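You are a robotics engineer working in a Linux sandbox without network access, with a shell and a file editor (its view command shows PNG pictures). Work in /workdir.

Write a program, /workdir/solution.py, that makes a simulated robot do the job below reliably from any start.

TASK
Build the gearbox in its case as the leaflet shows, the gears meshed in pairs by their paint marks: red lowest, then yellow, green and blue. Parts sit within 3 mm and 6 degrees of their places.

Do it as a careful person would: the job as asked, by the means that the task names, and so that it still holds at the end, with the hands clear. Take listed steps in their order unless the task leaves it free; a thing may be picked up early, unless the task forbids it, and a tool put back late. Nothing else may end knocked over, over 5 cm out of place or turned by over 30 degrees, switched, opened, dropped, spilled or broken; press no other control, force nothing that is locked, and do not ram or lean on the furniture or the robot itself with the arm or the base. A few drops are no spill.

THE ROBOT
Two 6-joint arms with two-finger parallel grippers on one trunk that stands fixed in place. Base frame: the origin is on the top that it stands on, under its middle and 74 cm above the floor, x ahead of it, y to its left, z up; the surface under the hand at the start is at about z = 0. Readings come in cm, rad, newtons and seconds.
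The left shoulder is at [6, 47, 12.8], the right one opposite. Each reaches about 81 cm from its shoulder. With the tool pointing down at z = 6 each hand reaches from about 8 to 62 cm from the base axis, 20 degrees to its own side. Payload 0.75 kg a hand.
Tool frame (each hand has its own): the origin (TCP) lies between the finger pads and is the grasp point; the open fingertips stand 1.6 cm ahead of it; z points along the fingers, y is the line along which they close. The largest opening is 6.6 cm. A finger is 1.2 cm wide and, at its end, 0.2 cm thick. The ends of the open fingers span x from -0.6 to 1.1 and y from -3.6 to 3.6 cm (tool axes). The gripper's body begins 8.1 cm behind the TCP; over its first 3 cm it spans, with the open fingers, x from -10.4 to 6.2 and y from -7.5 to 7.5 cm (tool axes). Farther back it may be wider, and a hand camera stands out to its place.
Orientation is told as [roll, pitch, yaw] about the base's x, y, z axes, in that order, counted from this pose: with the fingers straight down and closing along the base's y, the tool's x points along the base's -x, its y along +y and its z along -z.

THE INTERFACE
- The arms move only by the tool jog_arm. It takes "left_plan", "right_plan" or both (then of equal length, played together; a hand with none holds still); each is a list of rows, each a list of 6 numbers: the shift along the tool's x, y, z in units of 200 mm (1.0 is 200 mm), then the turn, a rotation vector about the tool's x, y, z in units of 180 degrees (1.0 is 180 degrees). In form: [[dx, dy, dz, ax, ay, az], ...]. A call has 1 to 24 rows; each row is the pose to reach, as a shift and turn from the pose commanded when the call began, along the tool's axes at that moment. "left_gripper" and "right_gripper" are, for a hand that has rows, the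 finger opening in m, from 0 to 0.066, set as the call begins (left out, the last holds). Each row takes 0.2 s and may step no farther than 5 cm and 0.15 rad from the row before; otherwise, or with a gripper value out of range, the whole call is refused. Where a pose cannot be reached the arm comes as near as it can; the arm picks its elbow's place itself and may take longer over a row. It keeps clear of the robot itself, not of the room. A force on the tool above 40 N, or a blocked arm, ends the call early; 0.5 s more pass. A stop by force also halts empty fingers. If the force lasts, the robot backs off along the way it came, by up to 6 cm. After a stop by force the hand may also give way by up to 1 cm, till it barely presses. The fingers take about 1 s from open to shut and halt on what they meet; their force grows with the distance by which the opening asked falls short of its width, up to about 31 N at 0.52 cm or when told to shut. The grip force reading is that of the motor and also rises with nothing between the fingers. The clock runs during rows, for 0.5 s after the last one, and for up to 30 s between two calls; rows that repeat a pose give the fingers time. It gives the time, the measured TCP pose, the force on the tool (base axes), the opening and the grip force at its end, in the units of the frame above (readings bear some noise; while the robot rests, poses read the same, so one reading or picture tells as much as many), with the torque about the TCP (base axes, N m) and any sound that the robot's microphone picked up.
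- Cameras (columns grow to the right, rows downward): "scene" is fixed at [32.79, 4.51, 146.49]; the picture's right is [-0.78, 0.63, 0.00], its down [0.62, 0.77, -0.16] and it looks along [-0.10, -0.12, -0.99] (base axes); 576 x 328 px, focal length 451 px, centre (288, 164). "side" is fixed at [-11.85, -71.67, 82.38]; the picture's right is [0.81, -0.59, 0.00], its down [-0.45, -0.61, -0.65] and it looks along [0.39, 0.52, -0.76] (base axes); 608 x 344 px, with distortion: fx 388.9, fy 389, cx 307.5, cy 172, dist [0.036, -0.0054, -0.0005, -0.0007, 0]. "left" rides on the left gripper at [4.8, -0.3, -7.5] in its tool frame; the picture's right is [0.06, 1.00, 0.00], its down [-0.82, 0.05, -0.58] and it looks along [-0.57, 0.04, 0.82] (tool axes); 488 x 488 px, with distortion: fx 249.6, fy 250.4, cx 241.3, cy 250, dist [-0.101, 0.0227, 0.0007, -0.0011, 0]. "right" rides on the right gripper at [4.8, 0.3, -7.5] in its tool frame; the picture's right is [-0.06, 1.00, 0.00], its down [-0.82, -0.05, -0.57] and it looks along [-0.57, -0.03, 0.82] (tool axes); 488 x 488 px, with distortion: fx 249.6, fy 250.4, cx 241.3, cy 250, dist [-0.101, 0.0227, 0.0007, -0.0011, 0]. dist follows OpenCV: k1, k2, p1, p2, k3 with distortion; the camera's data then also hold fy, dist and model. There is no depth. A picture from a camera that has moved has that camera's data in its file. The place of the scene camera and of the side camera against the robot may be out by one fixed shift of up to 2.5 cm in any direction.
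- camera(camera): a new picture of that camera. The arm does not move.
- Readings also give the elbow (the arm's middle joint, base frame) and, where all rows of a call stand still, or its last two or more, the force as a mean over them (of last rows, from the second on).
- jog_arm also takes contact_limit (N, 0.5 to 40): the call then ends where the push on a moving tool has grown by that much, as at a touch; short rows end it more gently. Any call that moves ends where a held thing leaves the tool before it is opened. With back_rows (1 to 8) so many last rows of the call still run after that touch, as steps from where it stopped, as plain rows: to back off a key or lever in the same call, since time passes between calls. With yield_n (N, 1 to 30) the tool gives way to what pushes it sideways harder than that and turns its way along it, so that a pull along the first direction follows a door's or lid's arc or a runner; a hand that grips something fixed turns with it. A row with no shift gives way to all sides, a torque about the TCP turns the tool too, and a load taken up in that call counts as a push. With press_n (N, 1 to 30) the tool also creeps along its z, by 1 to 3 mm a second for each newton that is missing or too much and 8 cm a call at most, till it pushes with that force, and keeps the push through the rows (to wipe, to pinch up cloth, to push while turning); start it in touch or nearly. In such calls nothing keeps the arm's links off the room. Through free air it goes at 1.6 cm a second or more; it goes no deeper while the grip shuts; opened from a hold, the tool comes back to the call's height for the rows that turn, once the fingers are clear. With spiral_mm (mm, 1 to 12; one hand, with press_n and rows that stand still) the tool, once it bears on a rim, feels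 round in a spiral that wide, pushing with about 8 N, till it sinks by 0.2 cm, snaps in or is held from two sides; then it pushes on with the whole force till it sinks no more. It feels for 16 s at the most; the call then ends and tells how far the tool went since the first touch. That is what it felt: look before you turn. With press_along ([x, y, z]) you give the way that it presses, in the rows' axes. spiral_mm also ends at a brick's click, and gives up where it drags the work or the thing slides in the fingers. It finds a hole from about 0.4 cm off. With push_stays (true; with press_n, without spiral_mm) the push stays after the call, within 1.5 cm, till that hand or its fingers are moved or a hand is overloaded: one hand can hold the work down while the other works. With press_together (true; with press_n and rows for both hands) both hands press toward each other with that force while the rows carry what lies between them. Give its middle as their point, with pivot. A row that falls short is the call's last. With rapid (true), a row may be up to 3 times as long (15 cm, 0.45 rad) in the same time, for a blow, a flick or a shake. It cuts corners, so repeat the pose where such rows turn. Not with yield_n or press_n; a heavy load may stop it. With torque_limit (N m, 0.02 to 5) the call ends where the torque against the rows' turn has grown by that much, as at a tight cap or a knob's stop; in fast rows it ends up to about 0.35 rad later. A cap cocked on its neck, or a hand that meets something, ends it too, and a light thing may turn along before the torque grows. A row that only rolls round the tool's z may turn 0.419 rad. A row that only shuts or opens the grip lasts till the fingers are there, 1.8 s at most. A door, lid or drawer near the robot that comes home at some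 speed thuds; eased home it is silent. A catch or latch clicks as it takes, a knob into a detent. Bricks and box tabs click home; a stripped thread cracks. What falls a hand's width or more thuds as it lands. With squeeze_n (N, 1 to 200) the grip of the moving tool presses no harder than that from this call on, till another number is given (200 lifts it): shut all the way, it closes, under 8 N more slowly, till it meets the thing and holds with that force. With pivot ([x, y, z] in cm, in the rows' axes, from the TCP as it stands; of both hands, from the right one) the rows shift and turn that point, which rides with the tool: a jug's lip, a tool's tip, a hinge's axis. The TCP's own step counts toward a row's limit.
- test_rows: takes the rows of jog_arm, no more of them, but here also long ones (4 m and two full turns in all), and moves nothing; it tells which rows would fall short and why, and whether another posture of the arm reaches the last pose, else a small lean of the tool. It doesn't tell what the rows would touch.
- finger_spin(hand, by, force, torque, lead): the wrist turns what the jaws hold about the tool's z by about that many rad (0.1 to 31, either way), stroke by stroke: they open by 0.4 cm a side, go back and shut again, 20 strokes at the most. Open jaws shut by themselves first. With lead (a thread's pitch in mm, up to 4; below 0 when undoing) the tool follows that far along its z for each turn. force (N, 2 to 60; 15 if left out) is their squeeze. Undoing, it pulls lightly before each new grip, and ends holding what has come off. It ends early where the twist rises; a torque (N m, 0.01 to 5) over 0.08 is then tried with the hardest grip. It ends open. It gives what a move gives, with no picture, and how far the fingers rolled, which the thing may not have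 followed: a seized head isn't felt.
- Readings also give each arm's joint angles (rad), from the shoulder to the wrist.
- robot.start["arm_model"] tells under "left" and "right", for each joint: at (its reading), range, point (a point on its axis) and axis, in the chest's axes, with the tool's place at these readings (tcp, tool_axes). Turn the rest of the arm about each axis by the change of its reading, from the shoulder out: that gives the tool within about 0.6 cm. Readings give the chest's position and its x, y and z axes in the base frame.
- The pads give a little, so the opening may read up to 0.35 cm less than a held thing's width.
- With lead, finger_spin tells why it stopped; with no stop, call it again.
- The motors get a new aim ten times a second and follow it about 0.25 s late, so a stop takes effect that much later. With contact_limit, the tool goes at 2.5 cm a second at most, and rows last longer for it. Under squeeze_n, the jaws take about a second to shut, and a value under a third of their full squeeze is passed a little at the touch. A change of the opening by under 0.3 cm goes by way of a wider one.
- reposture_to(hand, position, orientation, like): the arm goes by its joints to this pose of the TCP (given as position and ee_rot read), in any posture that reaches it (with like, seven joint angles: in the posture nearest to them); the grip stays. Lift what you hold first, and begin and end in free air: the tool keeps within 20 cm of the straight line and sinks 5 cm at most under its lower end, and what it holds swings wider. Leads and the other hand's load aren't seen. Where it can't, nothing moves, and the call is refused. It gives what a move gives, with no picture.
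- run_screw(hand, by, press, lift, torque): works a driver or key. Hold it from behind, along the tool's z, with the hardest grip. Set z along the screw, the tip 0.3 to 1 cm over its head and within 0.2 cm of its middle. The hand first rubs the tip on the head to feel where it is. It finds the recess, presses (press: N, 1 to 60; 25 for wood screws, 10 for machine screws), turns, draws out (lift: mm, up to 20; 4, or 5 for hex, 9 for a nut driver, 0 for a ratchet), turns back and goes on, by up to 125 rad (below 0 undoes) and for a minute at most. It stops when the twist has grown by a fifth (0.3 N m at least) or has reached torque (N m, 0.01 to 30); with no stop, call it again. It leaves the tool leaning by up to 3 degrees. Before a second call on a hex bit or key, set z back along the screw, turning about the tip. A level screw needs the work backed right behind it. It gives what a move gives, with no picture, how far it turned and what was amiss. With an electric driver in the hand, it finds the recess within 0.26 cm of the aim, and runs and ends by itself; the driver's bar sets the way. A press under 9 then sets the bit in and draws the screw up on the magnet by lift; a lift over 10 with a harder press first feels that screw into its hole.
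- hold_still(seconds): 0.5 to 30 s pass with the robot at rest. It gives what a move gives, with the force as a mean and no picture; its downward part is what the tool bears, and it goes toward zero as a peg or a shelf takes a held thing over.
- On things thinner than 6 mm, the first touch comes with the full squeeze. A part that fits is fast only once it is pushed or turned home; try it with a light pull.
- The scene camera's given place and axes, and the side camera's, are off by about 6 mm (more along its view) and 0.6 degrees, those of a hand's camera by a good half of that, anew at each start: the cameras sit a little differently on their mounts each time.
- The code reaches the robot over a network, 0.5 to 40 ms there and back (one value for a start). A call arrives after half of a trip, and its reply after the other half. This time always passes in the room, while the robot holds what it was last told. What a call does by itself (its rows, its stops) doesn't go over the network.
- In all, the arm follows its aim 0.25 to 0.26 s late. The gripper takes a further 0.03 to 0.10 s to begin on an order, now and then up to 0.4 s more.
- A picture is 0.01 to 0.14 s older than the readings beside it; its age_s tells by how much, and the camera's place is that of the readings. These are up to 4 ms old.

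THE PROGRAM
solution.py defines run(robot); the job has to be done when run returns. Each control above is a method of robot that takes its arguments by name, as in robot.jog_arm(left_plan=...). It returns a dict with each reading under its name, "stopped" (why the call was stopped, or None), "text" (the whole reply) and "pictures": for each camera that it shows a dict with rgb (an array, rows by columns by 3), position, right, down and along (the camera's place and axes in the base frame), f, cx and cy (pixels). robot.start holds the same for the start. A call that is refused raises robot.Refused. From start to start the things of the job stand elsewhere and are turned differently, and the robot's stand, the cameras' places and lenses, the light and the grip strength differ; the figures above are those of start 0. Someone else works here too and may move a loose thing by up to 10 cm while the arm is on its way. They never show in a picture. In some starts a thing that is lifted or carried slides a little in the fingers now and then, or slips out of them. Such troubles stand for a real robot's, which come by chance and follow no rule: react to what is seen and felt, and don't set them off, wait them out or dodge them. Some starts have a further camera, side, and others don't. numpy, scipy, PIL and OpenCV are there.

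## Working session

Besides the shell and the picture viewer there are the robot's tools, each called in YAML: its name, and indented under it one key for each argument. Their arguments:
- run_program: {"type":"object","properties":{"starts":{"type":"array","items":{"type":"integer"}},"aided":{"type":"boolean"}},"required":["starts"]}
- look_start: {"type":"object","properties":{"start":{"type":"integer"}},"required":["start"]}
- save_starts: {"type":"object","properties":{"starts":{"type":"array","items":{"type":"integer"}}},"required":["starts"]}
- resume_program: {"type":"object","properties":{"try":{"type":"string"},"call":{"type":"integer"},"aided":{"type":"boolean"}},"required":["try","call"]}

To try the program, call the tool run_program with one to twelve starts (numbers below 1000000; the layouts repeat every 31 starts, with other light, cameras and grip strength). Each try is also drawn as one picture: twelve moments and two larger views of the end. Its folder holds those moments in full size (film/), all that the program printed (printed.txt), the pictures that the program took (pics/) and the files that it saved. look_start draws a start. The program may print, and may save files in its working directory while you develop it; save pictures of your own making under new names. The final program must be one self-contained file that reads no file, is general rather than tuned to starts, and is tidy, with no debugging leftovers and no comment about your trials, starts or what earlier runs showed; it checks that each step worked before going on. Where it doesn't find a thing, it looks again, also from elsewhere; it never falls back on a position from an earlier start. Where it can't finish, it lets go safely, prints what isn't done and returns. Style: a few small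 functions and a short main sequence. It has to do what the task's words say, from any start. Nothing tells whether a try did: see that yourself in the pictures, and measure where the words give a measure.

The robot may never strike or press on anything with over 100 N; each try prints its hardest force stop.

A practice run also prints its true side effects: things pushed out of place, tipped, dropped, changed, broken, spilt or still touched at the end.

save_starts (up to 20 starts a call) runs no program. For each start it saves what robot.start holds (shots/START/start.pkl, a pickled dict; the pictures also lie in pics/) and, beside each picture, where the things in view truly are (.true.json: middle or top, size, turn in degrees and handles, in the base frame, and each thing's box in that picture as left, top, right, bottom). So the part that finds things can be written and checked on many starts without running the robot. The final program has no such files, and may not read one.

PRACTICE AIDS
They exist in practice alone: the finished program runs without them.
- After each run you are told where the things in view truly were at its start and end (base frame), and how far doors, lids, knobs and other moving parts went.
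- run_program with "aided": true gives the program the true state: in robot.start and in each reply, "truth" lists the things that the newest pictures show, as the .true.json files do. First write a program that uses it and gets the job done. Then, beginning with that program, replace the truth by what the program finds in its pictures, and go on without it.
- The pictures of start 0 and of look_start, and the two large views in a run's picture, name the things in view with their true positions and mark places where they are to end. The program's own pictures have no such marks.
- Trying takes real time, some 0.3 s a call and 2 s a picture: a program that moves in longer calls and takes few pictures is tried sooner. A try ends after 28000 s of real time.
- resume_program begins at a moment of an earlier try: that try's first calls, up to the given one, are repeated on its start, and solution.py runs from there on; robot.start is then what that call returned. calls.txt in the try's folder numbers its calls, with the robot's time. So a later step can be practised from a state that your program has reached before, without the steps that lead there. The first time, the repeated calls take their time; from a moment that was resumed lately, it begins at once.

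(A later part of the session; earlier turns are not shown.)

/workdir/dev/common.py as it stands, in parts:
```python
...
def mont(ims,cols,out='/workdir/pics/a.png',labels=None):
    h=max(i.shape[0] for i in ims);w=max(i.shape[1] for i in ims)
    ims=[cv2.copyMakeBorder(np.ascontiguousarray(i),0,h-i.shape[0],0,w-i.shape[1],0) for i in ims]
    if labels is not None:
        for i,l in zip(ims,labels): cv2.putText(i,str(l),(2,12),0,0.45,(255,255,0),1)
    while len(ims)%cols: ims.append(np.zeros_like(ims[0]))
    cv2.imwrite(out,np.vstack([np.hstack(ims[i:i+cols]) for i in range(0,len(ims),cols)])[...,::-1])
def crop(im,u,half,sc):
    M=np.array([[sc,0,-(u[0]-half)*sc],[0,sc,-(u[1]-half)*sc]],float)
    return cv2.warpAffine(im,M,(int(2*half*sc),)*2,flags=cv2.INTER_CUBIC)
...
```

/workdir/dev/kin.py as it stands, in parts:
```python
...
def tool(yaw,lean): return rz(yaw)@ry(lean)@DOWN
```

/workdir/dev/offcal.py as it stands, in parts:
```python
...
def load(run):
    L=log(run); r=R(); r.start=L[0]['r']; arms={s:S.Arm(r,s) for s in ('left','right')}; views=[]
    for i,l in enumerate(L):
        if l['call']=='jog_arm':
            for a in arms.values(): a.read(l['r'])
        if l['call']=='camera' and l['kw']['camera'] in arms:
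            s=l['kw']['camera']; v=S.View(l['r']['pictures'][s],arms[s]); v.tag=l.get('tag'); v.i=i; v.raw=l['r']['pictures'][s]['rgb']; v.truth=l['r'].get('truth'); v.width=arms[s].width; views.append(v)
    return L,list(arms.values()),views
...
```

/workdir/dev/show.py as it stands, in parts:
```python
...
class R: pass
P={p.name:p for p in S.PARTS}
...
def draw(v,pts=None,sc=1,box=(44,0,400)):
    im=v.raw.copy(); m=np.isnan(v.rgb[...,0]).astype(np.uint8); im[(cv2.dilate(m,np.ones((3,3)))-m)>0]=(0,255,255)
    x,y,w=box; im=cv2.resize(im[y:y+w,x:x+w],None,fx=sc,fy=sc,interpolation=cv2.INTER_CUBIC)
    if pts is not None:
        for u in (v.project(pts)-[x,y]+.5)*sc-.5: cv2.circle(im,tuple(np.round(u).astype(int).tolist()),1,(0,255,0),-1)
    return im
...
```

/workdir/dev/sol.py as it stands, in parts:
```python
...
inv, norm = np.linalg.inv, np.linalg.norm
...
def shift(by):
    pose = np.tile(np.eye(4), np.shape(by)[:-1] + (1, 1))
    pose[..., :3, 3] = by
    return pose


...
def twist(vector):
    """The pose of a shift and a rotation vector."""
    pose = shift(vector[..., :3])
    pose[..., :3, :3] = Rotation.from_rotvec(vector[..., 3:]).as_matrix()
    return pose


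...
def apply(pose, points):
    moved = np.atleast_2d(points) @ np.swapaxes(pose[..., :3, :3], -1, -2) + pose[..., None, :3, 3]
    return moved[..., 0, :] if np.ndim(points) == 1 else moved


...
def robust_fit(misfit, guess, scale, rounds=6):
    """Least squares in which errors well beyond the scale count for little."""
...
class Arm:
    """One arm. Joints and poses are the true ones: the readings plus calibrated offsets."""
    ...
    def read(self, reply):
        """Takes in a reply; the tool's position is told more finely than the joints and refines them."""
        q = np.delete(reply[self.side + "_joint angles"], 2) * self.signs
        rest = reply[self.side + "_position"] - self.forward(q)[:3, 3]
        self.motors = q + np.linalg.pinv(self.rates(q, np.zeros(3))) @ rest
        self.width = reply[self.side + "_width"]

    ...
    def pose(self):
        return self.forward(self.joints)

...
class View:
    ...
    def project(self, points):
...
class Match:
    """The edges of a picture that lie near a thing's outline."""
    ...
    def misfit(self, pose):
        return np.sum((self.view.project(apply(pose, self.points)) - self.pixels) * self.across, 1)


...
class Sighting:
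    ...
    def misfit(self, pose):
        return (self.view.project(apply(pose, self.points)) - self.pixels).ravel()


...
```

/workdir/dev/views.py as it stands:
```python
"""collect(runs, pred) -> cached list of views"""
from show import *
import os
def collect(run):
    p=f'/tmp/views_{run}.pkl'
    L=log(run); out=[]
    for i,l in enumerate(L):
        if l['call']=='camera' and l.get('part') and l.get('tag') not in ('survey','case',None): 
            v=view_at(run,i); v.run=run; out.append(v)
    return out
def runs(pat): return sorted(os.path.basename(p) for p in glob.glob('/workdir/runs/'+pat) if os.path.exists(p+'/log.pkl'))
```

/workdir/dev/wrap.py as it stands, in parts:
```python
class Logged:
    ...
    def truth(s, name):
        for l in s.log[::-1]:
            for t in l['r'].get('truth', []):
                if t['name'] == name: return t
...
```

```bash
cd /workdir/dev; cat > tr.py <<'E'
"""tr.py RUNPAT [context lines] [max troubles]: troubles with context"""
import sys,glob,re
n=int(sys.argv[2]) if len(sys.argv)>2 else 0; mx=int(sys.argv[3]) if len(sys.argv)>3 else 9
for d in sorted(glob.glob('/workdir/runs/'+sys.argv[1]+'*')):
    try: L=open(d+'/out.txt').read().split('\n')
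    except OSError: continue
    print('==',d.split('/')[-1]); k=0; last=-1
    for i,l in enumerate(L):
        if l[:1] not in '[ ' :
            for x in L[max(i-n,last+1):i+1]: print(re.sub(r'; the commanded pose.*| \(the readings.*|stopped in ','',x)[:170])
            last=i; k+=1
            if k>=mx: break
E
for s in 31 33 35 37 39; do python3 tr.py 019_start$s 7 1; done
```

```text
== 019_start31
[339 554s]   sink [9.45 9.   8.72 8.39 8.   7.32 6.56 5.84 5.14 4.49 3.88 3.14 2.62 2.08 1.48 0.95 0.47 0.15 0.15] T[31.9, -12.2, 6.1] tilt 1 z[5.2, 7.0]
      see fit 0.43 [ 0.27 -0.03  0.86]
      see fit 0.45 [ 0.13 -0.01  0.18 -0.49]
[342 556s]   closed 5.88 T[32.0, -12.1, 6.1] tilt 0 z[5.2, 6.9]
      see fit 0.96 [0.08 0.06 0.01]
      see fit 0.96 [-0.01  0.   -0.03  0.05]
[347 563s]   settle 2 [-0.04  0.01 -0.01] T[32.2, -12.4, 15.6] tilt 1 z[14.7, 16.5]
The red marked output gear: the right arm was stopped (row 7 (right hand): the held thing left the tool
== 019_start33
[203 323s]   settle 1 [ 0.04  0.03 -0.13] T[32.4, 3.2, 12.2] tilt 3 z[6.1, 18.2]
[210 337s]   sink [3.58 3.41 3.41 3.4  3.37 3.29] T[32.7, 3.4, 11.2] tilt 10 z[5.1, 17.4]
[217 347s]   settle 4 [-0.03 -0.16 -0.07] T[32.3, 3.5, 12.2] tilt 9 z[6.1, 18.3]
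[231 376s]   sink [3.81 3.51 3.5  3.47 3.22 3.22 2.77 2.65 2.61 1.84 0.48 0.17 0.14] T[33.7, 4.0, 8.3] tilt 27 z[2.4, 14.2]
      see fit 0.59 [ 0.49 -0.57]
      see fit 0.59 [ 0. -0.]
[234 378s]   closed 0.0 T[36.7, -0.4, 4.1] tilt 90 z[3.0, 5.3]
The output shaft: it is not in the fingers.
== 019_start35
[136 220s]   settle 1 [ 0.09 -0.04 -0.25] T[0.7, -16.7, 0.6] tilt 0 z[0.0, 1.1]
      see hover 0.94 [-0.01 -0.01 -0.01]
[140 225s]   settle 2 [ 0.05  0.07 -0.08] T[0.7, -16.7, 0.6] tilt 0 z[0.0, 1.1]
      see hover 0.95 [ 0.01  0.01 -0.01]
[142 226s]   closed 3.89 T[0.7, -16.7, 0.6] tilt 0 z[0.0, 1.1]
      see hover 0.91 [0.01 0.04 0.01]
      see hover 0.91 [-0.    0.   -0.01 -0.  ]
The large ball bearing: the right arm was stopped (row 1 (right hand): the held thing left the tool
== 019_start37
[250 392s]   sink [4.55 4.53 4.52 4.52] T[37.3, 7.2, 11.8] tilt 3 z[5.2, 18.4]
[255 397s]   settle 2 [-0.   -0.1  -0.02] T[37.1, 7.1, 11.8] tilt 4 z[5.1, 18.4]
[260 407s]   sink [4.47 4.47 4.44 4.38] T[37.1, 7.3, 11.8] tilt 6 z[5.1, 18.4]
[265 413s]   settle 2 [-0.09 -0.   -0.07] T[36.8, 6.8, 11.8] tilt 5 z[5.2, 18.5]
[270 422s]   sink [4.43 4.42 4.4  4.35] T[37.0, 7.0, 11.8] tilt 6 z[5.1, 18.5]
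[274 426s]   settle 1 [-0.04  0.    0.01] T[37.0, 6.6, 11.9] tilt 5 z[5.3, 18.6]
[279 435s]   sink [4.38 4.42 4.37 4.35] T[37.2, 6.6, 11.8] tilt 5 z[5.2, 18.5]
The input shaft: it does not go home.
== 019_start39
[210 325s]   sink [3.76 3.54 3.38 3.38 3.38 3.38 3.37] T[42.3, -1.7, 11.2] tilt 3 z[5.1, 17.3]
[217 335s]   settle 4 [-0.06 -0.07 -0.29] T[42.0, -1.7, 12.0] tilt 2 z[6.0, 18.0]
[224 349s]   sink [3.76 3.46 3.39 3.38 3.36 3.38] T[42.0, -1.7, 11.3] tilt 4 z[5.2, 17.4]
[229 354s]   settle 2 [-0.07  0.08 -0.03] T[41.8, -1.8, 12.3] tilt 3 z[6.2, 18.3]
[236 368s]   sink [3.68 3.37 3.35 3.34 3.33 3.3 ] T[42.0, -2.0, 11.2] tilt 4 z[5.1, 17.2]
[241 374s]   settle 2 [-0.07 -0.02 -0.12] T[42.1, -2.1, 12.2] tilt 2 z[6.2, 18.2]
[249 389s]   sink [3.67 3.49 3.32 3.32 3.35 3.31 3.27] T[42.0, -2.1, 11.2] tilt 5 z[5.1, 17.3]
The output shaft: it does not go home.
```

```bash
cd /workdir/runs; for s in 33 35 37 39; do echo == $s; awk '/=====.* shaft T/{p=1} /^The .*shaft/{if(p)exit} p' 019_start$s/out.txt | grep -v "see fit" | cut -c1-150 | awk '/=====/{n=0} n++<12'; done
```

```text
== 33
[161 260s] ===== output shaft T[45.9, -8.9, 6.4] tilt 0 z[0.4, 12.4]
[161 260s] plan right lean -0.2 roll 0.1 cost 0.2 home
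      see hover 0.82 [-0.04  0.02]
[166 266s]   settle 1 [ 0.13 -0.07  0.11] T[45.9, -8.9, 6.4] tilt 0 z[0.4, 12.4]
      see hover 0.82 [-0.03 -0.06]
[169 270s]   settle 1 [-0.03  0.02 -0.04] T[45.9, -8.9, 6.4] tilt 0 z[0.4, 12.4]
      see hover 0.82 [0.05 0.01]
[171 271s]   closed 1.61 T[45.9, -8.9, 6.4] tilt 0 z[0.4, 12.4]
[180 286s]   settle 4 [0.14 0.1  0.04] T[32.2, 3.0, 12.3] tilt 0 z[6.3, 18.3]
[186 297s]   sink [3.33 3.45 3.44 3.44 3.42] T[32.2, 3.2, 11.2] tilt 3 z[5.1, 17.3]
[192 305s]   settle 3 [ 0.   -0.02  0.02] T[32.1, 3.0, 12.3] tilt 2 z[6.2, 18.3]
[199 319s]   sink [3.65 3.43 3.43 3.41 3.37 3.37] T[32.2, 3.1, 11.2] tilt 5 z[5.1, 17.3]
== 35
[243 376s] ===== output shaft T[43.3, -20.1, 6.4] tilt 0 z[0.4, 12.4]
[243 376s] plan right lean -0.0 roll -0.1 cost 0.0 home
      see hover 0.82 [-0.11 -0.03]
[249 385s]   settle 2 [-0.18  0.1  -0.12] T[43.3, -20.1, 6.4] tilt 0 z[0.4, 12.4]
      see hover 0.79 [-0.02 -0.04]
[254 392s]   settle 3 [0.   0.1  0.01] T[43.3, -20.1, 6.4] tilt 0 z[0.4, 12.4]
      see hover 0.81 [0.09 0.06]
[256 394s]   closed 1.62 T[43.2, -20.0, 6.4] tilt 1 z[0.4, 12.4]
[263 403s]   settle 2 [ 0.02 -0.05  0.04] T[32.0, -7.3, 12.4] tilt 0 z[6.4, 18.4]
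[272 421s]   sink [ 3.95  3.38  3.    2.56  1.7   0.88  0.16 -0.03] T[32.0, -7.2, 7.8] tilt 1 z[1.8, 13.8]
[275 423s] DONE os T[32.0, -7.2, 7.8] tilt 0 z[1.8, 13.8]
[275 423s] ===== input shaft T[40.9, 11.7, 7.0] tilt 0 z[0.4, 13.6]
[275 423s] plan left lean -0.3 roll 0.2 cost 0.3 home
      see hover 0.85 [-0.    0.05]
[282 436s]   settle 2 [ 0.01  0.17 -0.08] T[40.9, 11.7, 7.0] tilt 0 z[0.4, 13.6]
      see hover 0.82 [-0.08  0.01]
[286 442s]   settle 2 [ 0.01 -0.01 -0.06] T[40.9, 11.7, 7.0] tilt 0 z[0.4, 13.6]
      see hover 0.8 [0.02 0.06]
[288 443s]   closed 1.41 T[40.9, 11.6, 7.0] tilt 0 z[0.4, 13.6]
[297 457s]   settle 4 [ 0.18 -0.23  0.42] T[32.2, -2.8, 11.8] tilt 2 z[5.1, 18.4]
[305 473s]   sink [4.88 2.43 1.46 1.43 1.4  1.34 1.3 ] T[32.0, -2.8, 8.4] tilt 0 z[1.8, 15.0]
[312 483s]   settle 4 [ 0.1  -0.08  0.46] T[32.2, -3.0, 11.8] tilt 1 z[5.2, 18.4]
[317 493s]   sink [4.94 4.93 4.91 4.87] T[32.1, -3.1, 11.8] tilt 4 z[5.1, 18.4]
== 37
[154 239s] ===== output shaft T[44.2, -16.3, 6.4] tilt 0 z[0.4, 12.4]
[154 239s] plan right lean -0.3 roll -0.0 cost 0.3 home
      see hover 0.82 [0.03 0.  ]
[159 246s]   settle 1 [ 0.09 -0.1   0.05] T[44.2, -16.3, 6.4] tilt 0 z[0.4, 12.4]
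      see hover 0.82 [-0.04  0.09]
[162 249s]   settle 1 [ 0.   -0.02  0.04] T[44.2, -16.3, 6.4] tilt 0 z[0.4, 12.4]
      see hover 0.81 [-0.02 -0.06]
[164 251s]   closed 1.64 T[44.2, -16.3, 6.4] tilt 0 z[0.4, 12.4]
[173 265s]   settle 4 [0.2  0.05 0.21] T[37.3, 3.0, 12.5] tilt 1 z[6.4, 18.5]
[179 276s]   sink [3.33 3.43 3.4  3.38 3.35] T[37.2, 3.0, 11.2] tilt 2 z[5.1, 17.2]
[184 282s]   settle 2 [ 0.06 -0.02 -0.  ] T[37.1, 2.9, 12.3] tilt 1 z[6.3, 18.3]
[191 296s]   sink [ 3.62  3.36  3.35  2.88  1.43 -0.  ] T[36.9, 2.8, 7.8] tilt 1 z[1.8, 13.8]
[194 298s] ===== input shaft T[47.9, 23.7, 7.0] tilt 0 z[0.4, 13.6]
[194 298s] plan left lean -0.1 roll 0.5 cost 0.1 home
      see hover 0.87 [0.03 0.03]
[201 311s]   settle 2 [-0.09  0.02  0.03] T[47.9, 23.7, 7.0] tilt 0 z[0.4, 13.6]
      see hover 0.84 [ 0.   -0.05]
[204 315s]   settle 1 [ 0.01  0.   -0.04] T[47.9, 23.7, 7.0] tilt 0 z[0.4, 13.6]
      see hover 0.83 [0.02 0.04]
[206 316s]   closed 1.4 T[48.0, 23.8, 7.0] tilt 0 z[0.4, 13.6]
[214 328s]   settle 3 [ 0.05 -0.    0.12] T[37.1, 7.2, 11.8] tilt 2 z[5.1, 18.4]
[223 346s]   sink [3.98 3.36 2.59 1.31 1.24 1.23 1.22 1.2 ] T[37.0, 7.2, 8.4] tilt 0 z[1.8, 15.0]
[228 352s]   settle 2 [ 0.07 -0.07  0.08] T[37.1, 7.2, 11.8] tilt 1 z[5.2, 18.4]
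[239 374s]   sink [4.09 3.6  3.12 2.65 1.7  1.27 1.22 1.21 1.2  1.19] T[37.0, 7.1, 8.4] tilt 1 z[1.8, 15.0]
== 39
[164 257s] ===== output shaft T[51.7, -12.8, 6.4] tilt 0 z[0.4, 12.4]
[164 257s] plan right lean -0.3 roll 0.0 cost 0.2 home
      see hover 0.81 [-0.07 -0.06]
[169 264s]   settle 1 [-0.02 -0.   -0.07] T[51.7, -12.8, 6.4] tilt 0 z[0.4, 12.4]
      see hover 0.81 [0.07 0.02]
[172 267s]   settle 1 [-0.03 -0.09 -0.03] T[51.7, -12.8, 6.4] tilt 0 z[0.4, 12.4]
      see hover 0.78 [-0.03 -0.01]
[174 268s]   closed 1.63 T[51.7, -12.9, 6.4] tilt 1 z[0.4, 12.4]
[181 278s]   settle 2 [ 0.11 -0.01  0.01] T[42.1, -1.9, 12.3] tilt 0 z[6.3, 18.3]
[187 289s]   sink [3.2  3.45 3.4  3.4  3.38] T[42.1, -2.0, 11.2] tilt 3 z[5.1, 17.2]
[191 293s]   settle 1 [-0.04 -0.01 -0.15] T[42.1, -1.9, 12.1] tilt 2 z[6.1, 18.2]
[198 306s]   sink [3.69 3.42 3.42 3.41 3.4  3.37] T[42.2, -1.9, 11.2] tilt 3 z[5.1, 17.2]
```

```bash
cd /workdir/dev; cat > slide.py <<'E'
"""slide.py RUNPAT: jumps of the true part pose in the tool frame between calls, and drops"""
from views import *
for run in runs(sys.argv[1]+'*'):
    L=log(run); r=R(); r.start=L[0]['r']; arms={s:S.Arm(r,s) for s in ('left','right')}; T={}; prev=None; hold=False; out=[]; ff=[]; n=0
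    for i,l in enumerate(L):
        seen={t['name']:t for t in l['r'].get('truth',[])}; T.update(seen)
        if 'state' in l: st=l['state']
        if 'begin' in l: part=P[l['begin']]
        if l['call']!='jog_arm': continue
        kw=l['kw']; s='left' if 'left_plan' in kw else 'right'; A=arms[s]; A.read(l['r'])
        if s+'_gripper' in kw: hold=kw[s+'_gripper']==0 and A.width>0.5; prev=None; k0=i; n+=hold
        if not hold or part.name not in seen: continue
        A.offsets=st['arms'][s=='right']['offsets']; t=seen[part.name]; c=S.apply(S.inv(A.pose),np.array(t['centre'])); ff.append(l['r'][s+'_finger_force'])
        rows=len(kw[s+'_plan'])
        if prev is not None and (np.linalg.norm(c-prev[0])>float(sys.argv[2]) or abs(t['tilt']-prev[1])>4) and (len(sys.argv)>3 or rows!=8 or l['r']['stopped']):
            out.append(f"   {i}(+{i-k0}) {part.name[:20]} rows {rows} d {np.round(c-prev[0],1)} tilt {prev[1]}>{t['tilt']} foot {t['foot_top_z'][0]} w {A.width} {(l['r']['stopped'] or '')[11:56]}")
        prev=c,t['tilt']
        if l['r']['stopped'] and 'left the tool' in l['r']['stopped']: hold=False
    print(run,'grip',np.median(ff),'holds',n); print('\n'.join(out[:7]))
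E
python3 slide.py 019 0.45
```

```text
019_start31 grip 31.8 holds 8
   287(+3) red marked output ge rows 24 d [-0.2 -0.2  0.5] tilt 1>1 foot 16.3 w 5.88 
   354(+12) red marked output ge rows 8 d [-2.7 -0.1  6.6] tilt 1>0 foot 5.2 w 4.03 row 7 (right hand): the held thing left the t
019_start32 grip 32.9 holds 16
   206(+3) input shaft rows 14 d [0.3 0.5 0.1] tilt 1>1 foot 7.4 w 1.41 
   378(+3) green marked input g rows 19 d [ 0.4  0.7 -0. ] tilt 1>1 foot 17.4 w 4.68 
   507(+3) small shaft washer rows 21 d [0.4 0.6 0.1] tilt 1>1 foot 17.7 w 2.55 
   509(+5) small shaft washer rows 4 d [ 0. -0. -0.] tilt 1>13 foot 16.1 w 2.55 
   636(+3) large shaft washer rows 21 d [ 0.1  0.8 -0. ] tilt 1>1 foot 16.4 w 2.76 
   694(+3) bearing plate rows 24 d [-0.4 -0.6  0.3] tilt 2>11 foot 11.8 w 3.24 
   695(+4) bearing plate rows 5 d [-0.2  0.  -0. ] tilt 11>3 foot 15.8 w 3.24 
019_start33 grip 32.9 holds 5
   309(+2) output shaft rows 5 d [-0.2 -0.   2.6] tilt 90>90 foot 3.0 w 1.43 
   310(+3) output shaft rows 15 d [ 2.1 20.6  4.9] tilt 90>90 foot 3.0 w 1.43 
   312(+5) output shaft rows 2 d [-0.3 -0.  -1.8] tilt 90>90 foot 3.0 w 1.43 
   322(+15) output shaft rows 1 d [-0.5  0.1  0.5] tilt 90>90 foot 3.0 w 1.41 
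   324(+17) output shaft rows 1 d [0.2 0.  0.9] tilt 90>90 foot 3.0 w 1.41 
   333(+26) output shaft rows 1 d [-0.6 -0.   0.2] tilt 90>90 foot 3.0 w 1.41 
   335(+28) output shaft rows 1 d [ 0.1 -0.1  1.2] tilt 90>90 foot 3.0 w 1.41 
019_start34 grip 30.9 holds 16
   204(+3) input shaft rows 16 d [-0.4 -0.4  0. ] tilt 0>1 foot 7.3 w 1.39 
   347(+3) red marked output ge rows 24 d [ 0.1 -1.   0.1] tilt 1>7 foot 16.5 w 5.88 
   348(+4) red marked output ge rows 6 d [-0.2 -0.   0. ] tilt 7>2 foot 15.7 w 5.88 
   383(+3) yellow marked output rows 20 d [-0.3 -0.5 -0.2] tilt 2>1 foot 16.0 w 5.27 
   417(+2) yellow marked input  rows 5 d [2.7 1.3 3.1] tilt 0>3 foot -0.1 w 2.35 
   418(+3) yellow marked input  rows 19 d [ 0.7 -0.9  0.5] tilt 3>0 foot 0.0 w 0.0 row 3 (left hand): the held thing left the to
   655(+1) blue marked output g rows 4 d [1.5 0.1 3.3] tilt 0>0 foot 10.3 w 0.0 row 4 (left hand): the held thing left the to
019_start35 grip 33.0 holds 5
   145(+3) large ball bearing rows 24 d [0.1 0.7 3.8] tilt 1>0 foot 0.0 w 0.0 row 1 (right hand): the held thing left the t
   224(+3) large ball bearing rows 24 d [ 0.5 -0.   0.1] tilt 1>1 foot 18.4 w 3.89 
   290(+2) input shaft rows 5 d [ 0.5 -0.   1.4] tilt 0>0 foot 1.4 w 1.41 
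   306(+18) input shaft rows 3 d [-0.6  0.   0.2] tilt 0>2 foot 1.8 w 1.43 
019_start37 grip 28.0 holds 4
   208(+2) input shaft rows 5 d [ 0.2 -0.1  1.2] tilt 0>1 foot 1.8 w 1.4 
019_start38 grip 32.9 holds 17
   306(+3) yellow marked output rows 22 d [ 0.5 -0.2  0.3] tilt 1>1 foot 16.3 w 5.26 
   522(+3) large shaft washer rows 17 d [ 0.4 -0.3  0.3] tilt 1>1 foot 16.4 w 2.74 
   584(+2) bearing plate rows 24 d [-0.7 -0.1  0.2] tilt 0>35 foot 2.5 w 3.28 
   585(+3) bearing plate rows 24 d [ 0.6 -0.3  0.2] tilt 35>4 foot 8.5 w 3.28 
   670(+3) bearing plate rows 24 d [-0.6  0.2  0.1] tilt 1>2 foot 18.3 w 3.26 
019_start39 grip 32.849999999999994 holds 3
   117(+3) small ball bearing rows 22 d [-0.9 -0.2 -0.2] tilt 0>1 foot 7.5 w 3.34 
   149(+3) large ball bearing rows 24 d [-0.  -0.5  0.2] tilt 1>1 foot 17.4 w 3.85 
019_start45 grip 27.8 holds 3
   152(+3) small ball bearing rows 3 d [0. 0. 0.] tilt 11>2 foot 6.4 w 3.38 
   166(+3) small ball bearing rows 5 d [-3.5 -1.  -0.4] tilt 16>13 foot 3.9 w 0.0 row 5 (left hand): the held thing left the to
019_start47 grip 21.0 holds 15
   142(+3) large ball bearing rows 18 d [-0.4 -0.3  0.1] tilt 1>0 foot 7.2 w 3.93 
   351(+3) yellow marked input  rows 19 d [-0.5 -0.1 -0.4] tilt 1>1 foot 16.8 w 4.06 
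   477(+3) blue marked input ge rows 24 d [-0.9  0.1 -0.6] tilt 1>1 foot 16.9 w 5.28 
   541(+3) large shaft washer rows 19 d [-0.6 -0.3  0.3] tilt 1>1 foot 16.8 w 2.77 
   570(+3) selector drum rows 21 d [-0.2  0.2  0.9] tilt 2>1 foot 6.5 w 3.7 
   651(+84) selector drum rows 24 d [ 0.2 -0.8  0.2] tilt 16>2 foot 7.4 w 3.7 
   652(+85) selector drum rows 11 d [-0.3 -0.   0.1] tilt 2>15 foot 2.2 w 3.7 
019_start50 grip 32.9 holds 16
   112(+3) small ball bearing rows 16 d [ 0.  -0.5  0. ] tilt 1>0 foot 7.9 w 3.37 
   148(+3) large ball bearing rows 23 d [-0.4  0.3  0. ] tilt 1>1 foot 7.6 w 3.89 
   243(+3) red marked input gea rows 16 d [ 0.1 -0.7 -0. ] tilt 2>1 foot 17.1 w 3.41 
   283(+3) red marked output ge rows 20 d [ 0.4 -0.3 -0.2] tilt 1>1 foot 16.2 w 5.88 
   322(+3) yellow marked output rows 24 d [-0.6  0.5  0.2] tilt 2>1 foot 15.8 w 5.26 
   361(+3) yellow marked input  rows 21 d [-0.9 -0.1  0.2] tilt 1>1 foot 17.8 w 4.04 
   466(+3) blue marked output g rows 16 d [-0.6  0.7  0.2] tilt 1>0 foot 16.9 w 4.04 
019_start61 grip 32.8 holds 11
   237(+3) red marked input gea rows 22 d [5.1 5.1 5.9] tilt 1>180 foot 0.0 w 0.0 row 7 (left hand): the held thing left the to
   310(+3) red marked input gea rows 24 d [-0.4 -0.1  0.1] tilt 179>170 foot 16.4 w 3.39 
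   311(+4) red marked input gea rows 11 d [ 0.1 -0.2  0. ] tilt 170>179 foot 18.0 w 3.39 
   349(+3) red marked output ge rows 24 d [0.5 0.9 0.3] tilt 1>4 foot 17.7 w 5.87 
   471(+1) red marked output ge rows 7 d [-0.8  0.   1.3] tilt 0>0 foot 5.2 w 1.33 row 5 (right hand): the force on the tool pas
   473(+3) red marked output ge rows 21 d [-0.1 -0.3  0.4] tilt 0>1 foot 5.2 w 1.51 row 4 (right hand): the force on the tool pas
```

```bash
cd /workdir/dev; cat > /tmp/g.py <<'E'
from views import *
ims=[];lab=[]
for run,name,ks in (('019_start33','output shaft',(3,4,5,6)),('019_start35','input shaft',(3,4,5,7)),('019_start47','selector drum',(3,4,5,6))):
    V=[v for v in collect(run) if v.part.name==name]
    for k in ks:
        v=V[k]; t=v.truth[name]; ims.append(draw(v,None,1.25,(84,40,320))); lab.append(f"{run[-2:]} {v.i} {v.tag} tilt {t['tilt']} z{t['foot_top_z'][0]}")
mont(ims,4,labels=lab)
E
PYTHONPATH=$PYTHONPATH:. python3 /tmp/g.py
```

```text
(no output)
```

View /workdir/pics/a.png

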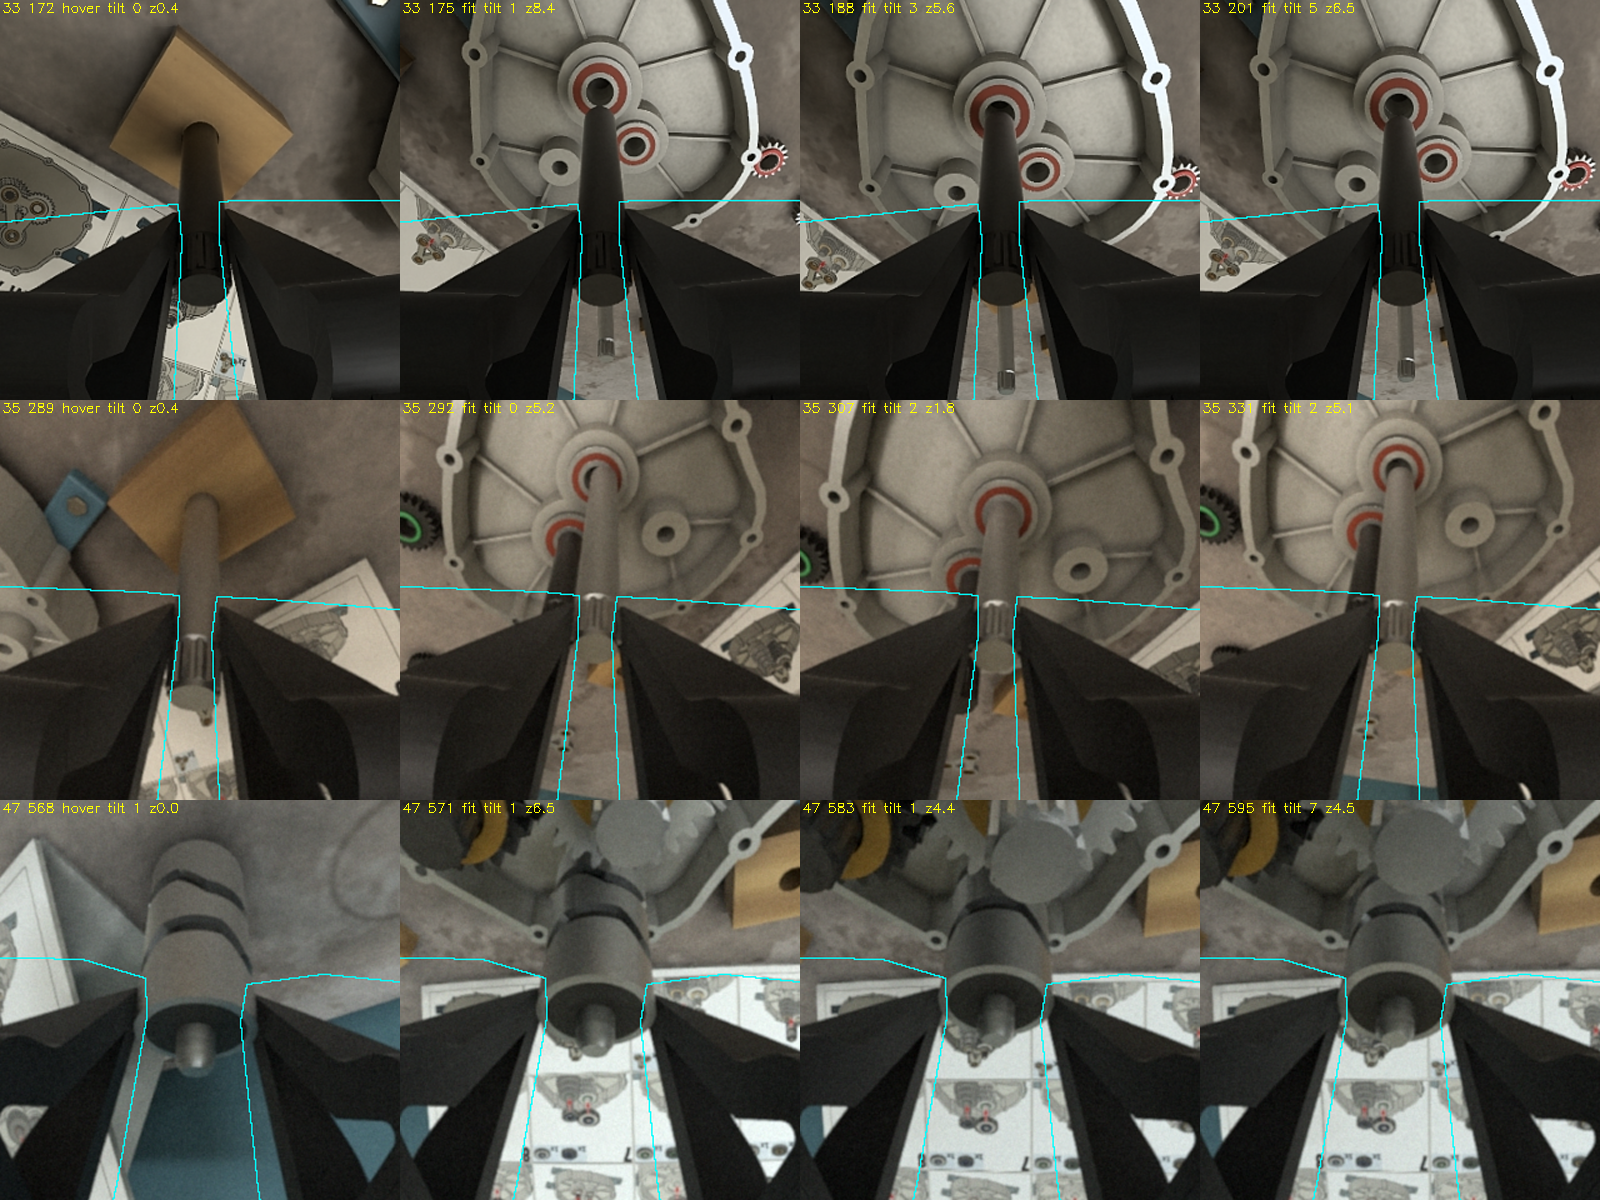

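```bash
cd /workdir/dev; cat > /tmp/c.py <<'E'
from views import *
out=[]
for run in runs('018*')+runs('019*'):
    out+=[v for v in collect(run) if v.part.height>5]
for v in out: v.part=v.part.name; v.arm.robot=None; v.rgb=v.rgb.astype(np.float16)
pickle.dump(out,open('/tmp/w/tall.pkl','wb'))
E
PYTHONPATH=$PYTHONPATH:. python3 /tmp/c.py; cat >> views.py <<'E'
def stored(name):
    V=pickle.load(open(f'/tmp/w/{name}.pkl','rb'))
    for v in V: v.part=P[v.part]; v.rgb=v.rgb.astype(np.float32)
    return V
E
cat > /tmp/g.py <<'E'
from views import *
ims=[];lab=[];done=set()
for v in stored('tall'):
    if v.tag=='fit' and v.part.name=='input shaft' and v.run[-2:] not in done:
        done.add(v.run[-2:]); p=v.tool@v.arm.held; u=v.project(S.apply(p,np.array([[0,0,8.5]])))[0]
        im=crop(v.raw,u,115,2.6); ims.append(im[:,150:-150]); lab.append(f"{v.run} {v.i}")
mont(ims,5,labels=lab)
E
PYTHONPATH=$PYTHONPATH:. python3 /tmp/g.py
```

```text
(no output)
```

View /workdir/pics/a.png

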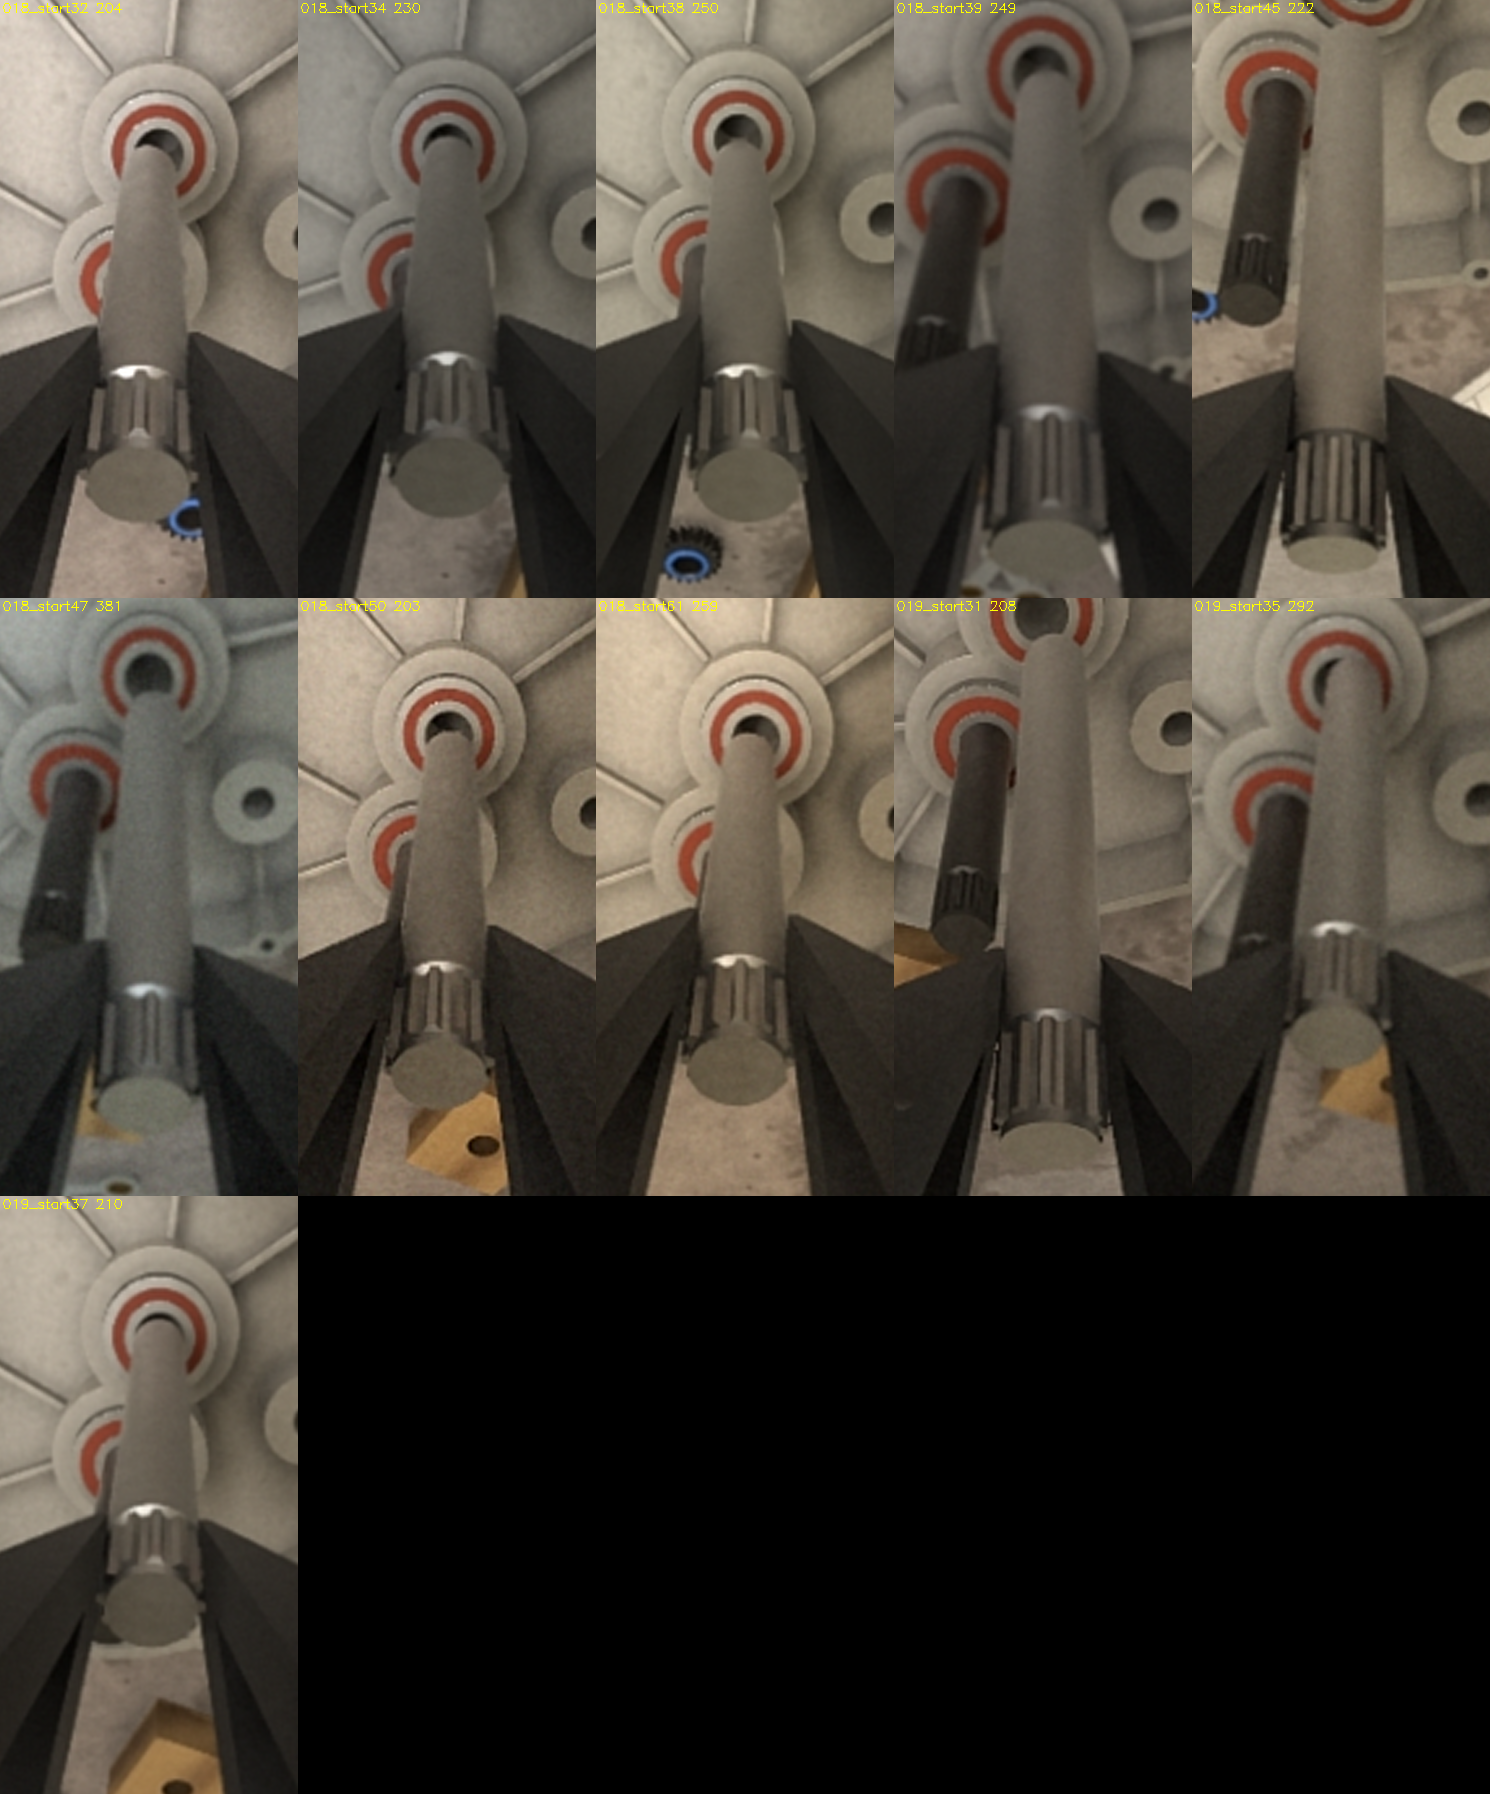

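```bash
cd /workdir/dev; cat > /tmp/g.py <<'E'
from views import *
for run in runs('019*'):
  done=set(); out=''
  for v in collect(run):
    if v.tag!='fit' or v.part.name in done: continue
    done.add(v.part.name); case=v.state['case']; foot=S.shift(S.apply(S.inv(case),(v.tool@v.arm.held)[:3,3])); x=np.zeros(6)
    pose=lambda x: case@foot@S.twist(x)@S.inv(foot)
    for reach in (5,2.5,1.5):
        m=S.Match(v,pose(x),S.CASE_OUTLINE,reach,S.GREY,8)
        x=S.robust_fit(lambda x:np.r_[m.misfit(pose(x)),x/[.3,.3,.3,.01,.01,.01]],x,0.4)
    out+=' %s%s'%(''.join(w[0] for w in v.part.name.replace('marked ','').split()),np.round(x[:3]*100).astype(int).tolist())
  print(run[-2:],out.replace(', ',','))
E
PYTHONPATH=$PYTHONPATH:. python3 /tmp/g.py
```

```text
31  sbb[-1,9,1] lbb[-11,2,3] os[-9,8,3] is[-1,0,0] rig[-3,-3,3] rog[-5,13,3]
32  sbb[-2,-5,-1] lbb[3,-2,2] os[-1,-1,4] is[0,0,1] rig[0,2,4] rog[-3,-1,-1] yog[1,3,0] yig[1,2,0] gig[1,2,0] gog[4,2,0] bog[-7,-1,-3] big[1,1,1] ssw[0,1,0] lsw[-8,-4,-1] sd[-4,5,-9] bp[-2,0,0]
33  sbb[-2,-1,3] lbb[-2,2,0] os[0,0,-1]
34  sbb[3,-3,1] lbb[1,-1,2] os[-3,2,1] is[0,-2,-2] rig[2,-6,0] rog[-5,4,3] yog[-2,6,4] yig[3,-1,-4] gig[1,-2,-1] gog[-3,0,-1] bog[2,-7,0]
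35  sbb[-2,-2,1] lbb[1,1,2] os[-2,0,-2] is[1,1,1]
37  sbb[3,2,4] lbb[2,1,1] os[-1,-2,4] is[0,2,4]
38  sbb[0,0,0] lbb[-1,2,1] os[4,1,2] is[3,2,-1] rig[6,8,2] rog[4,-3,1] yog[8,-10,-12] yig[2,8,-1] gig[5,7,-1] gog[4,-4,3] bog[6,-1,1] big[2,6,-1] ssw[6,7,-2] lsw[6,-9,-3] sd[5,6,2] bp[7,-4,1]
39  sbb[0,0,2] lbb[5,-6,-6] os[4,-2,1]
45  sbb[0,2,0]
47  sbb[5,-3,-7] lbb[6,0,-2] os[2,1,5] is[0,2,-2] rig[6,-3,-1] rog[4,-7,1] yog[3,-5,0] yig[3,2,-2] gig[7,3,0] gog[2,-1,-1] bog[3,-2,0] big[0,2,-2] ssw[7,-4,1] lsw[0,-3,2] sd[-4,-12,2]
50  sbb[-5,-2,0] lbb[4,4,2] os[0,2,-1] is[-1,1,-1] rig[-3,3,2] rog[5,4,-1] yog[4,0,0] yig[-3,4,-2] gig[-2,6,-1] gog[7,1,1] bog[4,1,4] big[-2,3,1] ssw[-2,4,1] lsw[3,2,2] sd[-1,1,-4] bp[5,-5,0]
61  sbb[6,6,0] lbb[-5,6,-1] os[-2,2,-1] is[6,6,2] rig[-1,5,-3] rog[7,1,-1]
```

```bash
cd /workdir/dev; python3 det.py 019_start33 174 197 | cut -c1-170; python3 det.py 019_start39 178 186 | cut -c1-170;  python3 det.py 019_start37 169 177 | cut -c1-170
```

```text
174 14 rel [ 0.26 -0.19  6.7 ] aim [ 0.54 -0.06  7.55] lag [  3 -16   3  -1  -9  -5] F [4 0 1] [32.2, 3.1, 14.4] 1   [ 1.117  0.643  0.747 -0.061  1.52   0.051]
175 camera fit
176 2 rel [ 0.16 -0.12  4.35] aim [ 0.57 -0.06  5.85] lag [  2 -31   9  -2 -16  -4] F [12  0  2] [32.2, 3.1, 12.1] 0   
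177 8 rel [-0.11  0.03  4.13] aim [ 0.58 -0.06  5.55] lag [  0 -20  -6  -3 -13   3] F [-9  0 -6] [32.0, 2.9, 11.9] 0   
178 8 rel [-0.11 -0.06  4.26] aim [ 0.68 -0.09  5.93] lag [  0 -16 -22  -1  -3   3] F [-2  0 -4] [32.0, 2.9, 12.0] 0   
179 8 rel [0.07 0.04 4.63] aim [ 0.78 -0.03  6.17] lag [ -2 -16 -17   1  -5   3] F [-9  0 -6] [32.0, 3.0, 12.4] 0   
180 8 rel [ 0.16 -0.07  4.54] aim [ 0.72 -0.07  6.03] lag [  1 -27   2  -2 -16  -3] F [ 0  0 -2] [32.2, 3.0, 12.3] 0   
181 8 rel [-0.27 -0.07  3.33] aim [ 0.63 -0.03  5.48] lag [  1 -27 -17  -1  -8  -3] F [-1  0 -4] [32.0, 2.8, 11.1] 1   
182 8 rel [ 0.25 -0.02  3.45] aim [0.79 0.01 4.28] lag [  1 -11  -4  -1 -12  -1] F [-5 -1 -1] [32.1, 3.1, 11.2] 1   
183 8 rel [0.02 0.01 3.44] aim [0.64 0.02 4.3 ] lag [ -3 -11  -6   6 -13 -10] F [-5 -1 -2] [32.0, 3.0, 11.2] 3   
184 8 rel [0.35 0.15 3.44] aim [0.63 0.02 4.18] lag [ -3 -13   1   1  -7  -7] F [10  0  6] [32.1, 3.3, 11.2] 3   
185 8 rel [ 0.27 -0.06  3.42] aim [ 0.46 -0.05  4.08] lag [ -3 -19  15   6 -16 -10] F [9 0 6] [32.2, 3.2, 11.2] 3   
186 1 rel [ 0.33 -0.06  3.43] aim [ 0.85 -0.06  4.93] lag [  1 -25  -1  -2 -11   2] F [12  0  3] [32.2, 3.2, 11.2] 3   
187 1 rel [-0.12 -0.11  3.87] aim [ 0.89 -0.06  6.11] lag [  1 -22 -27   0  -4  -4] F [-5  1 -6] [32.1, 2.9, 11.6] 3   
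188 camera fit
189 1 rel [-0.22 -0.08  4.99] aim [0.56 0.   6.29] lag [  0  -3 -34   3   5  -5] F [-14   0  -7] [32.0, 2.8, 12.8] 3   
190 8 rel [-0.03  0.07  4.83] aim [ 0.56 -0.    5.99] lag [ -3 -17  -5   3 -13  -3] F [-8  0 -5] [32.0, 3.0, 12.6] 2   
191 8 rel [-0.09 -0.02  4.28] aim [ 0.6  -0.07  5.66] lag [ -2 -16 -12   1  -9   2] F [-3  0 -2] [32.1, 3.0, 12.1] 2   
192 8 rel [-0.01 -0.01  4.52] aim [ 0.69 -0.05  5.89] lag [  0 -17 -10  -1 -11   0] F [-12   0  -7] [32.1, 3.0, 12.3] 2   
193 8 rel [-0.02  0.01  3.65] aim [ 0.7  -0.05  5.34] lag [  0 -20 -15  -1  -6  -2] F [-5  0 -4] [32.1, 3.0, 11.4] 2   
194 8 rel [-0.02  0.01  3.43] aim [ 0.71 -0.05  4.47] lag [  0 -10 -12  -1 -11  -4] F [-10  -1  -4] [32.1, 3.0, 11.2] 2   
195 8 rel [0.14 0.03 3.43] aim [ 0.72 -0.06  4.25] lag [ -1 -11  -5  -1 -12  -4] F [-5 -1 -1] [32.1, 3.1, 11.2] 3   
196 8 rel [0.33 0.03 3.41] aim [ 0.64 -0.07  4.15] lag [ -3 -11  -2   4  -5  -9] F [5 0 4] [32.1, 3.2, 11.2] 3   
197 8 rel [0.16 0.06 3.37] aim [ 0.45 -0.09  4.03] lag [ -4 -11   0   3  -7  -7] F [11  0  9] [32.1, 3.1, 11.2] 4   
178 camera fit
179 1 rel [-0.03 -0.22  3.41] aim [0.51 0.03 6.1 ] lag [  5 -42  -8  -2  -2   3] F [17 -1  0] [42.2, -2.0, 11.2] 1   
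180 8 rel [-0.14  0.12  4.25] aim [0.52 0.03 5.8 ] lag [  0 -11 -27  -2   6   0] F [-7 -1 -5] [41.9, -2.0, 12.0] 0   
181 8 rel [ 0.06 -0.09  4.51] aim [ 0.65 -0.09  6.05] lag [  0 -19 -12   1  -5  -6] F [-2  1 -2] [42.1, -1.9, 12.3] 0   
182 8 rel [-0.26 -0.11  3.2 ] aim [ 0.61 -0.04  5.5 ] lag [  1 -23 -28   0   3  -5] F [-6  1 -5] [42.0, -2.1, 11.0] 1   
183 8 rel [ 0.31 -0.09  3.45] aim [0.76 0.03 4.2 ] lag [  2  -4 -14   0  -1  -2] F [-7  0  0] [42.2, -1.9, 11.2] 0   
184 8 rel [ 0.1  -0.04  3.4 ] aim [0.58 0.08 4.35] lag [  0  -5 -19   5   4  -6] F [-5  1  0] [42.1, -1.9, 11.2] 2   
185 8 rel [ 0.1  -0.11  3.4 ] aim [0.52 0.11 4.19] lag [  0  -2 -19   8   5  -8] F [-10   0   0] [42.1, -2.0, 11.2] 2   
186 8 rel [ 0.08 -0.08  3.38] aim [0.46 0.17 4.1 ] lag [  1  -2 -18   7   6 -13] F [-6  0  1] [42.1, -2.0, 11.2] 3   
169 1 rel [-0.15  0.15  3.25] aim [0.58 0.23 5.94] lag [  1 -38 -12   2  -5  -3] F [18  1  1] [37.0, 3.0, 11.0] 1   [ 1.032  0.672  0.815 -0.03   1.363 -0.009]
170 8 rel [-0.22  0.16  4.02] aim [0.59 0.23 5.64] lag [  0 -13 -24   2  -3  -2] F [-5  0 -2] [36.9, 2.9, 11.8] 0   
171 8 rel [ 0.02 -0.02  4.14] aim [0.79 0.07 6.13] lag [  1 -18 -25   0   0   4] F [ 0 -1 -2] [37.2, 3.0, 11.9] 1   
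172 8 rel [0.02 0.09 4.84] aim [0.76 0.08 6.49] lag [ -1 -16 -18   0  -6   5] F [-13   0  -6] [37.0, 3.0, 12.6] 1   
173 8 rel [ 0.15 -0.14  4.71] aim [ 0.75 -0.01  6.15] lag [  0 -17 -11   4  -7   3] F [2 0 0] [37.3, 3.0, 12.5] 1   
174 8 rel [-0.23  0.11  3.33] aim [0.65 0.08 5.6 ] lag [ -3 -25 -21   5  -5  -5] F [-2  1 -4] [36.9, 2.8, 11.1] 1   
175 8 rel [0.24 0.07 3.43] aim [0.79 0.01 4.22] lag [ -3  -1 -20   5   0  -6] F [-11   0  -1] [37.1, 3.1, 11.2] 2   
176 8 rel [ 0.26 -0.04  3.4 ] aim [ 0.65 -0.03  4.22] lag [ -2  -6 -13   6   1  -9] F [6 1 7] [37.2, 3.0, 11.2] 2   
177 8 rel [ 0.01 -0.06  3.38] aim [ 0.49 -0.    4.09] lag [-3 -8 -5  8 -9 -5] F [0 0 3] [37.1, 2.9, 11.2] 3   
```

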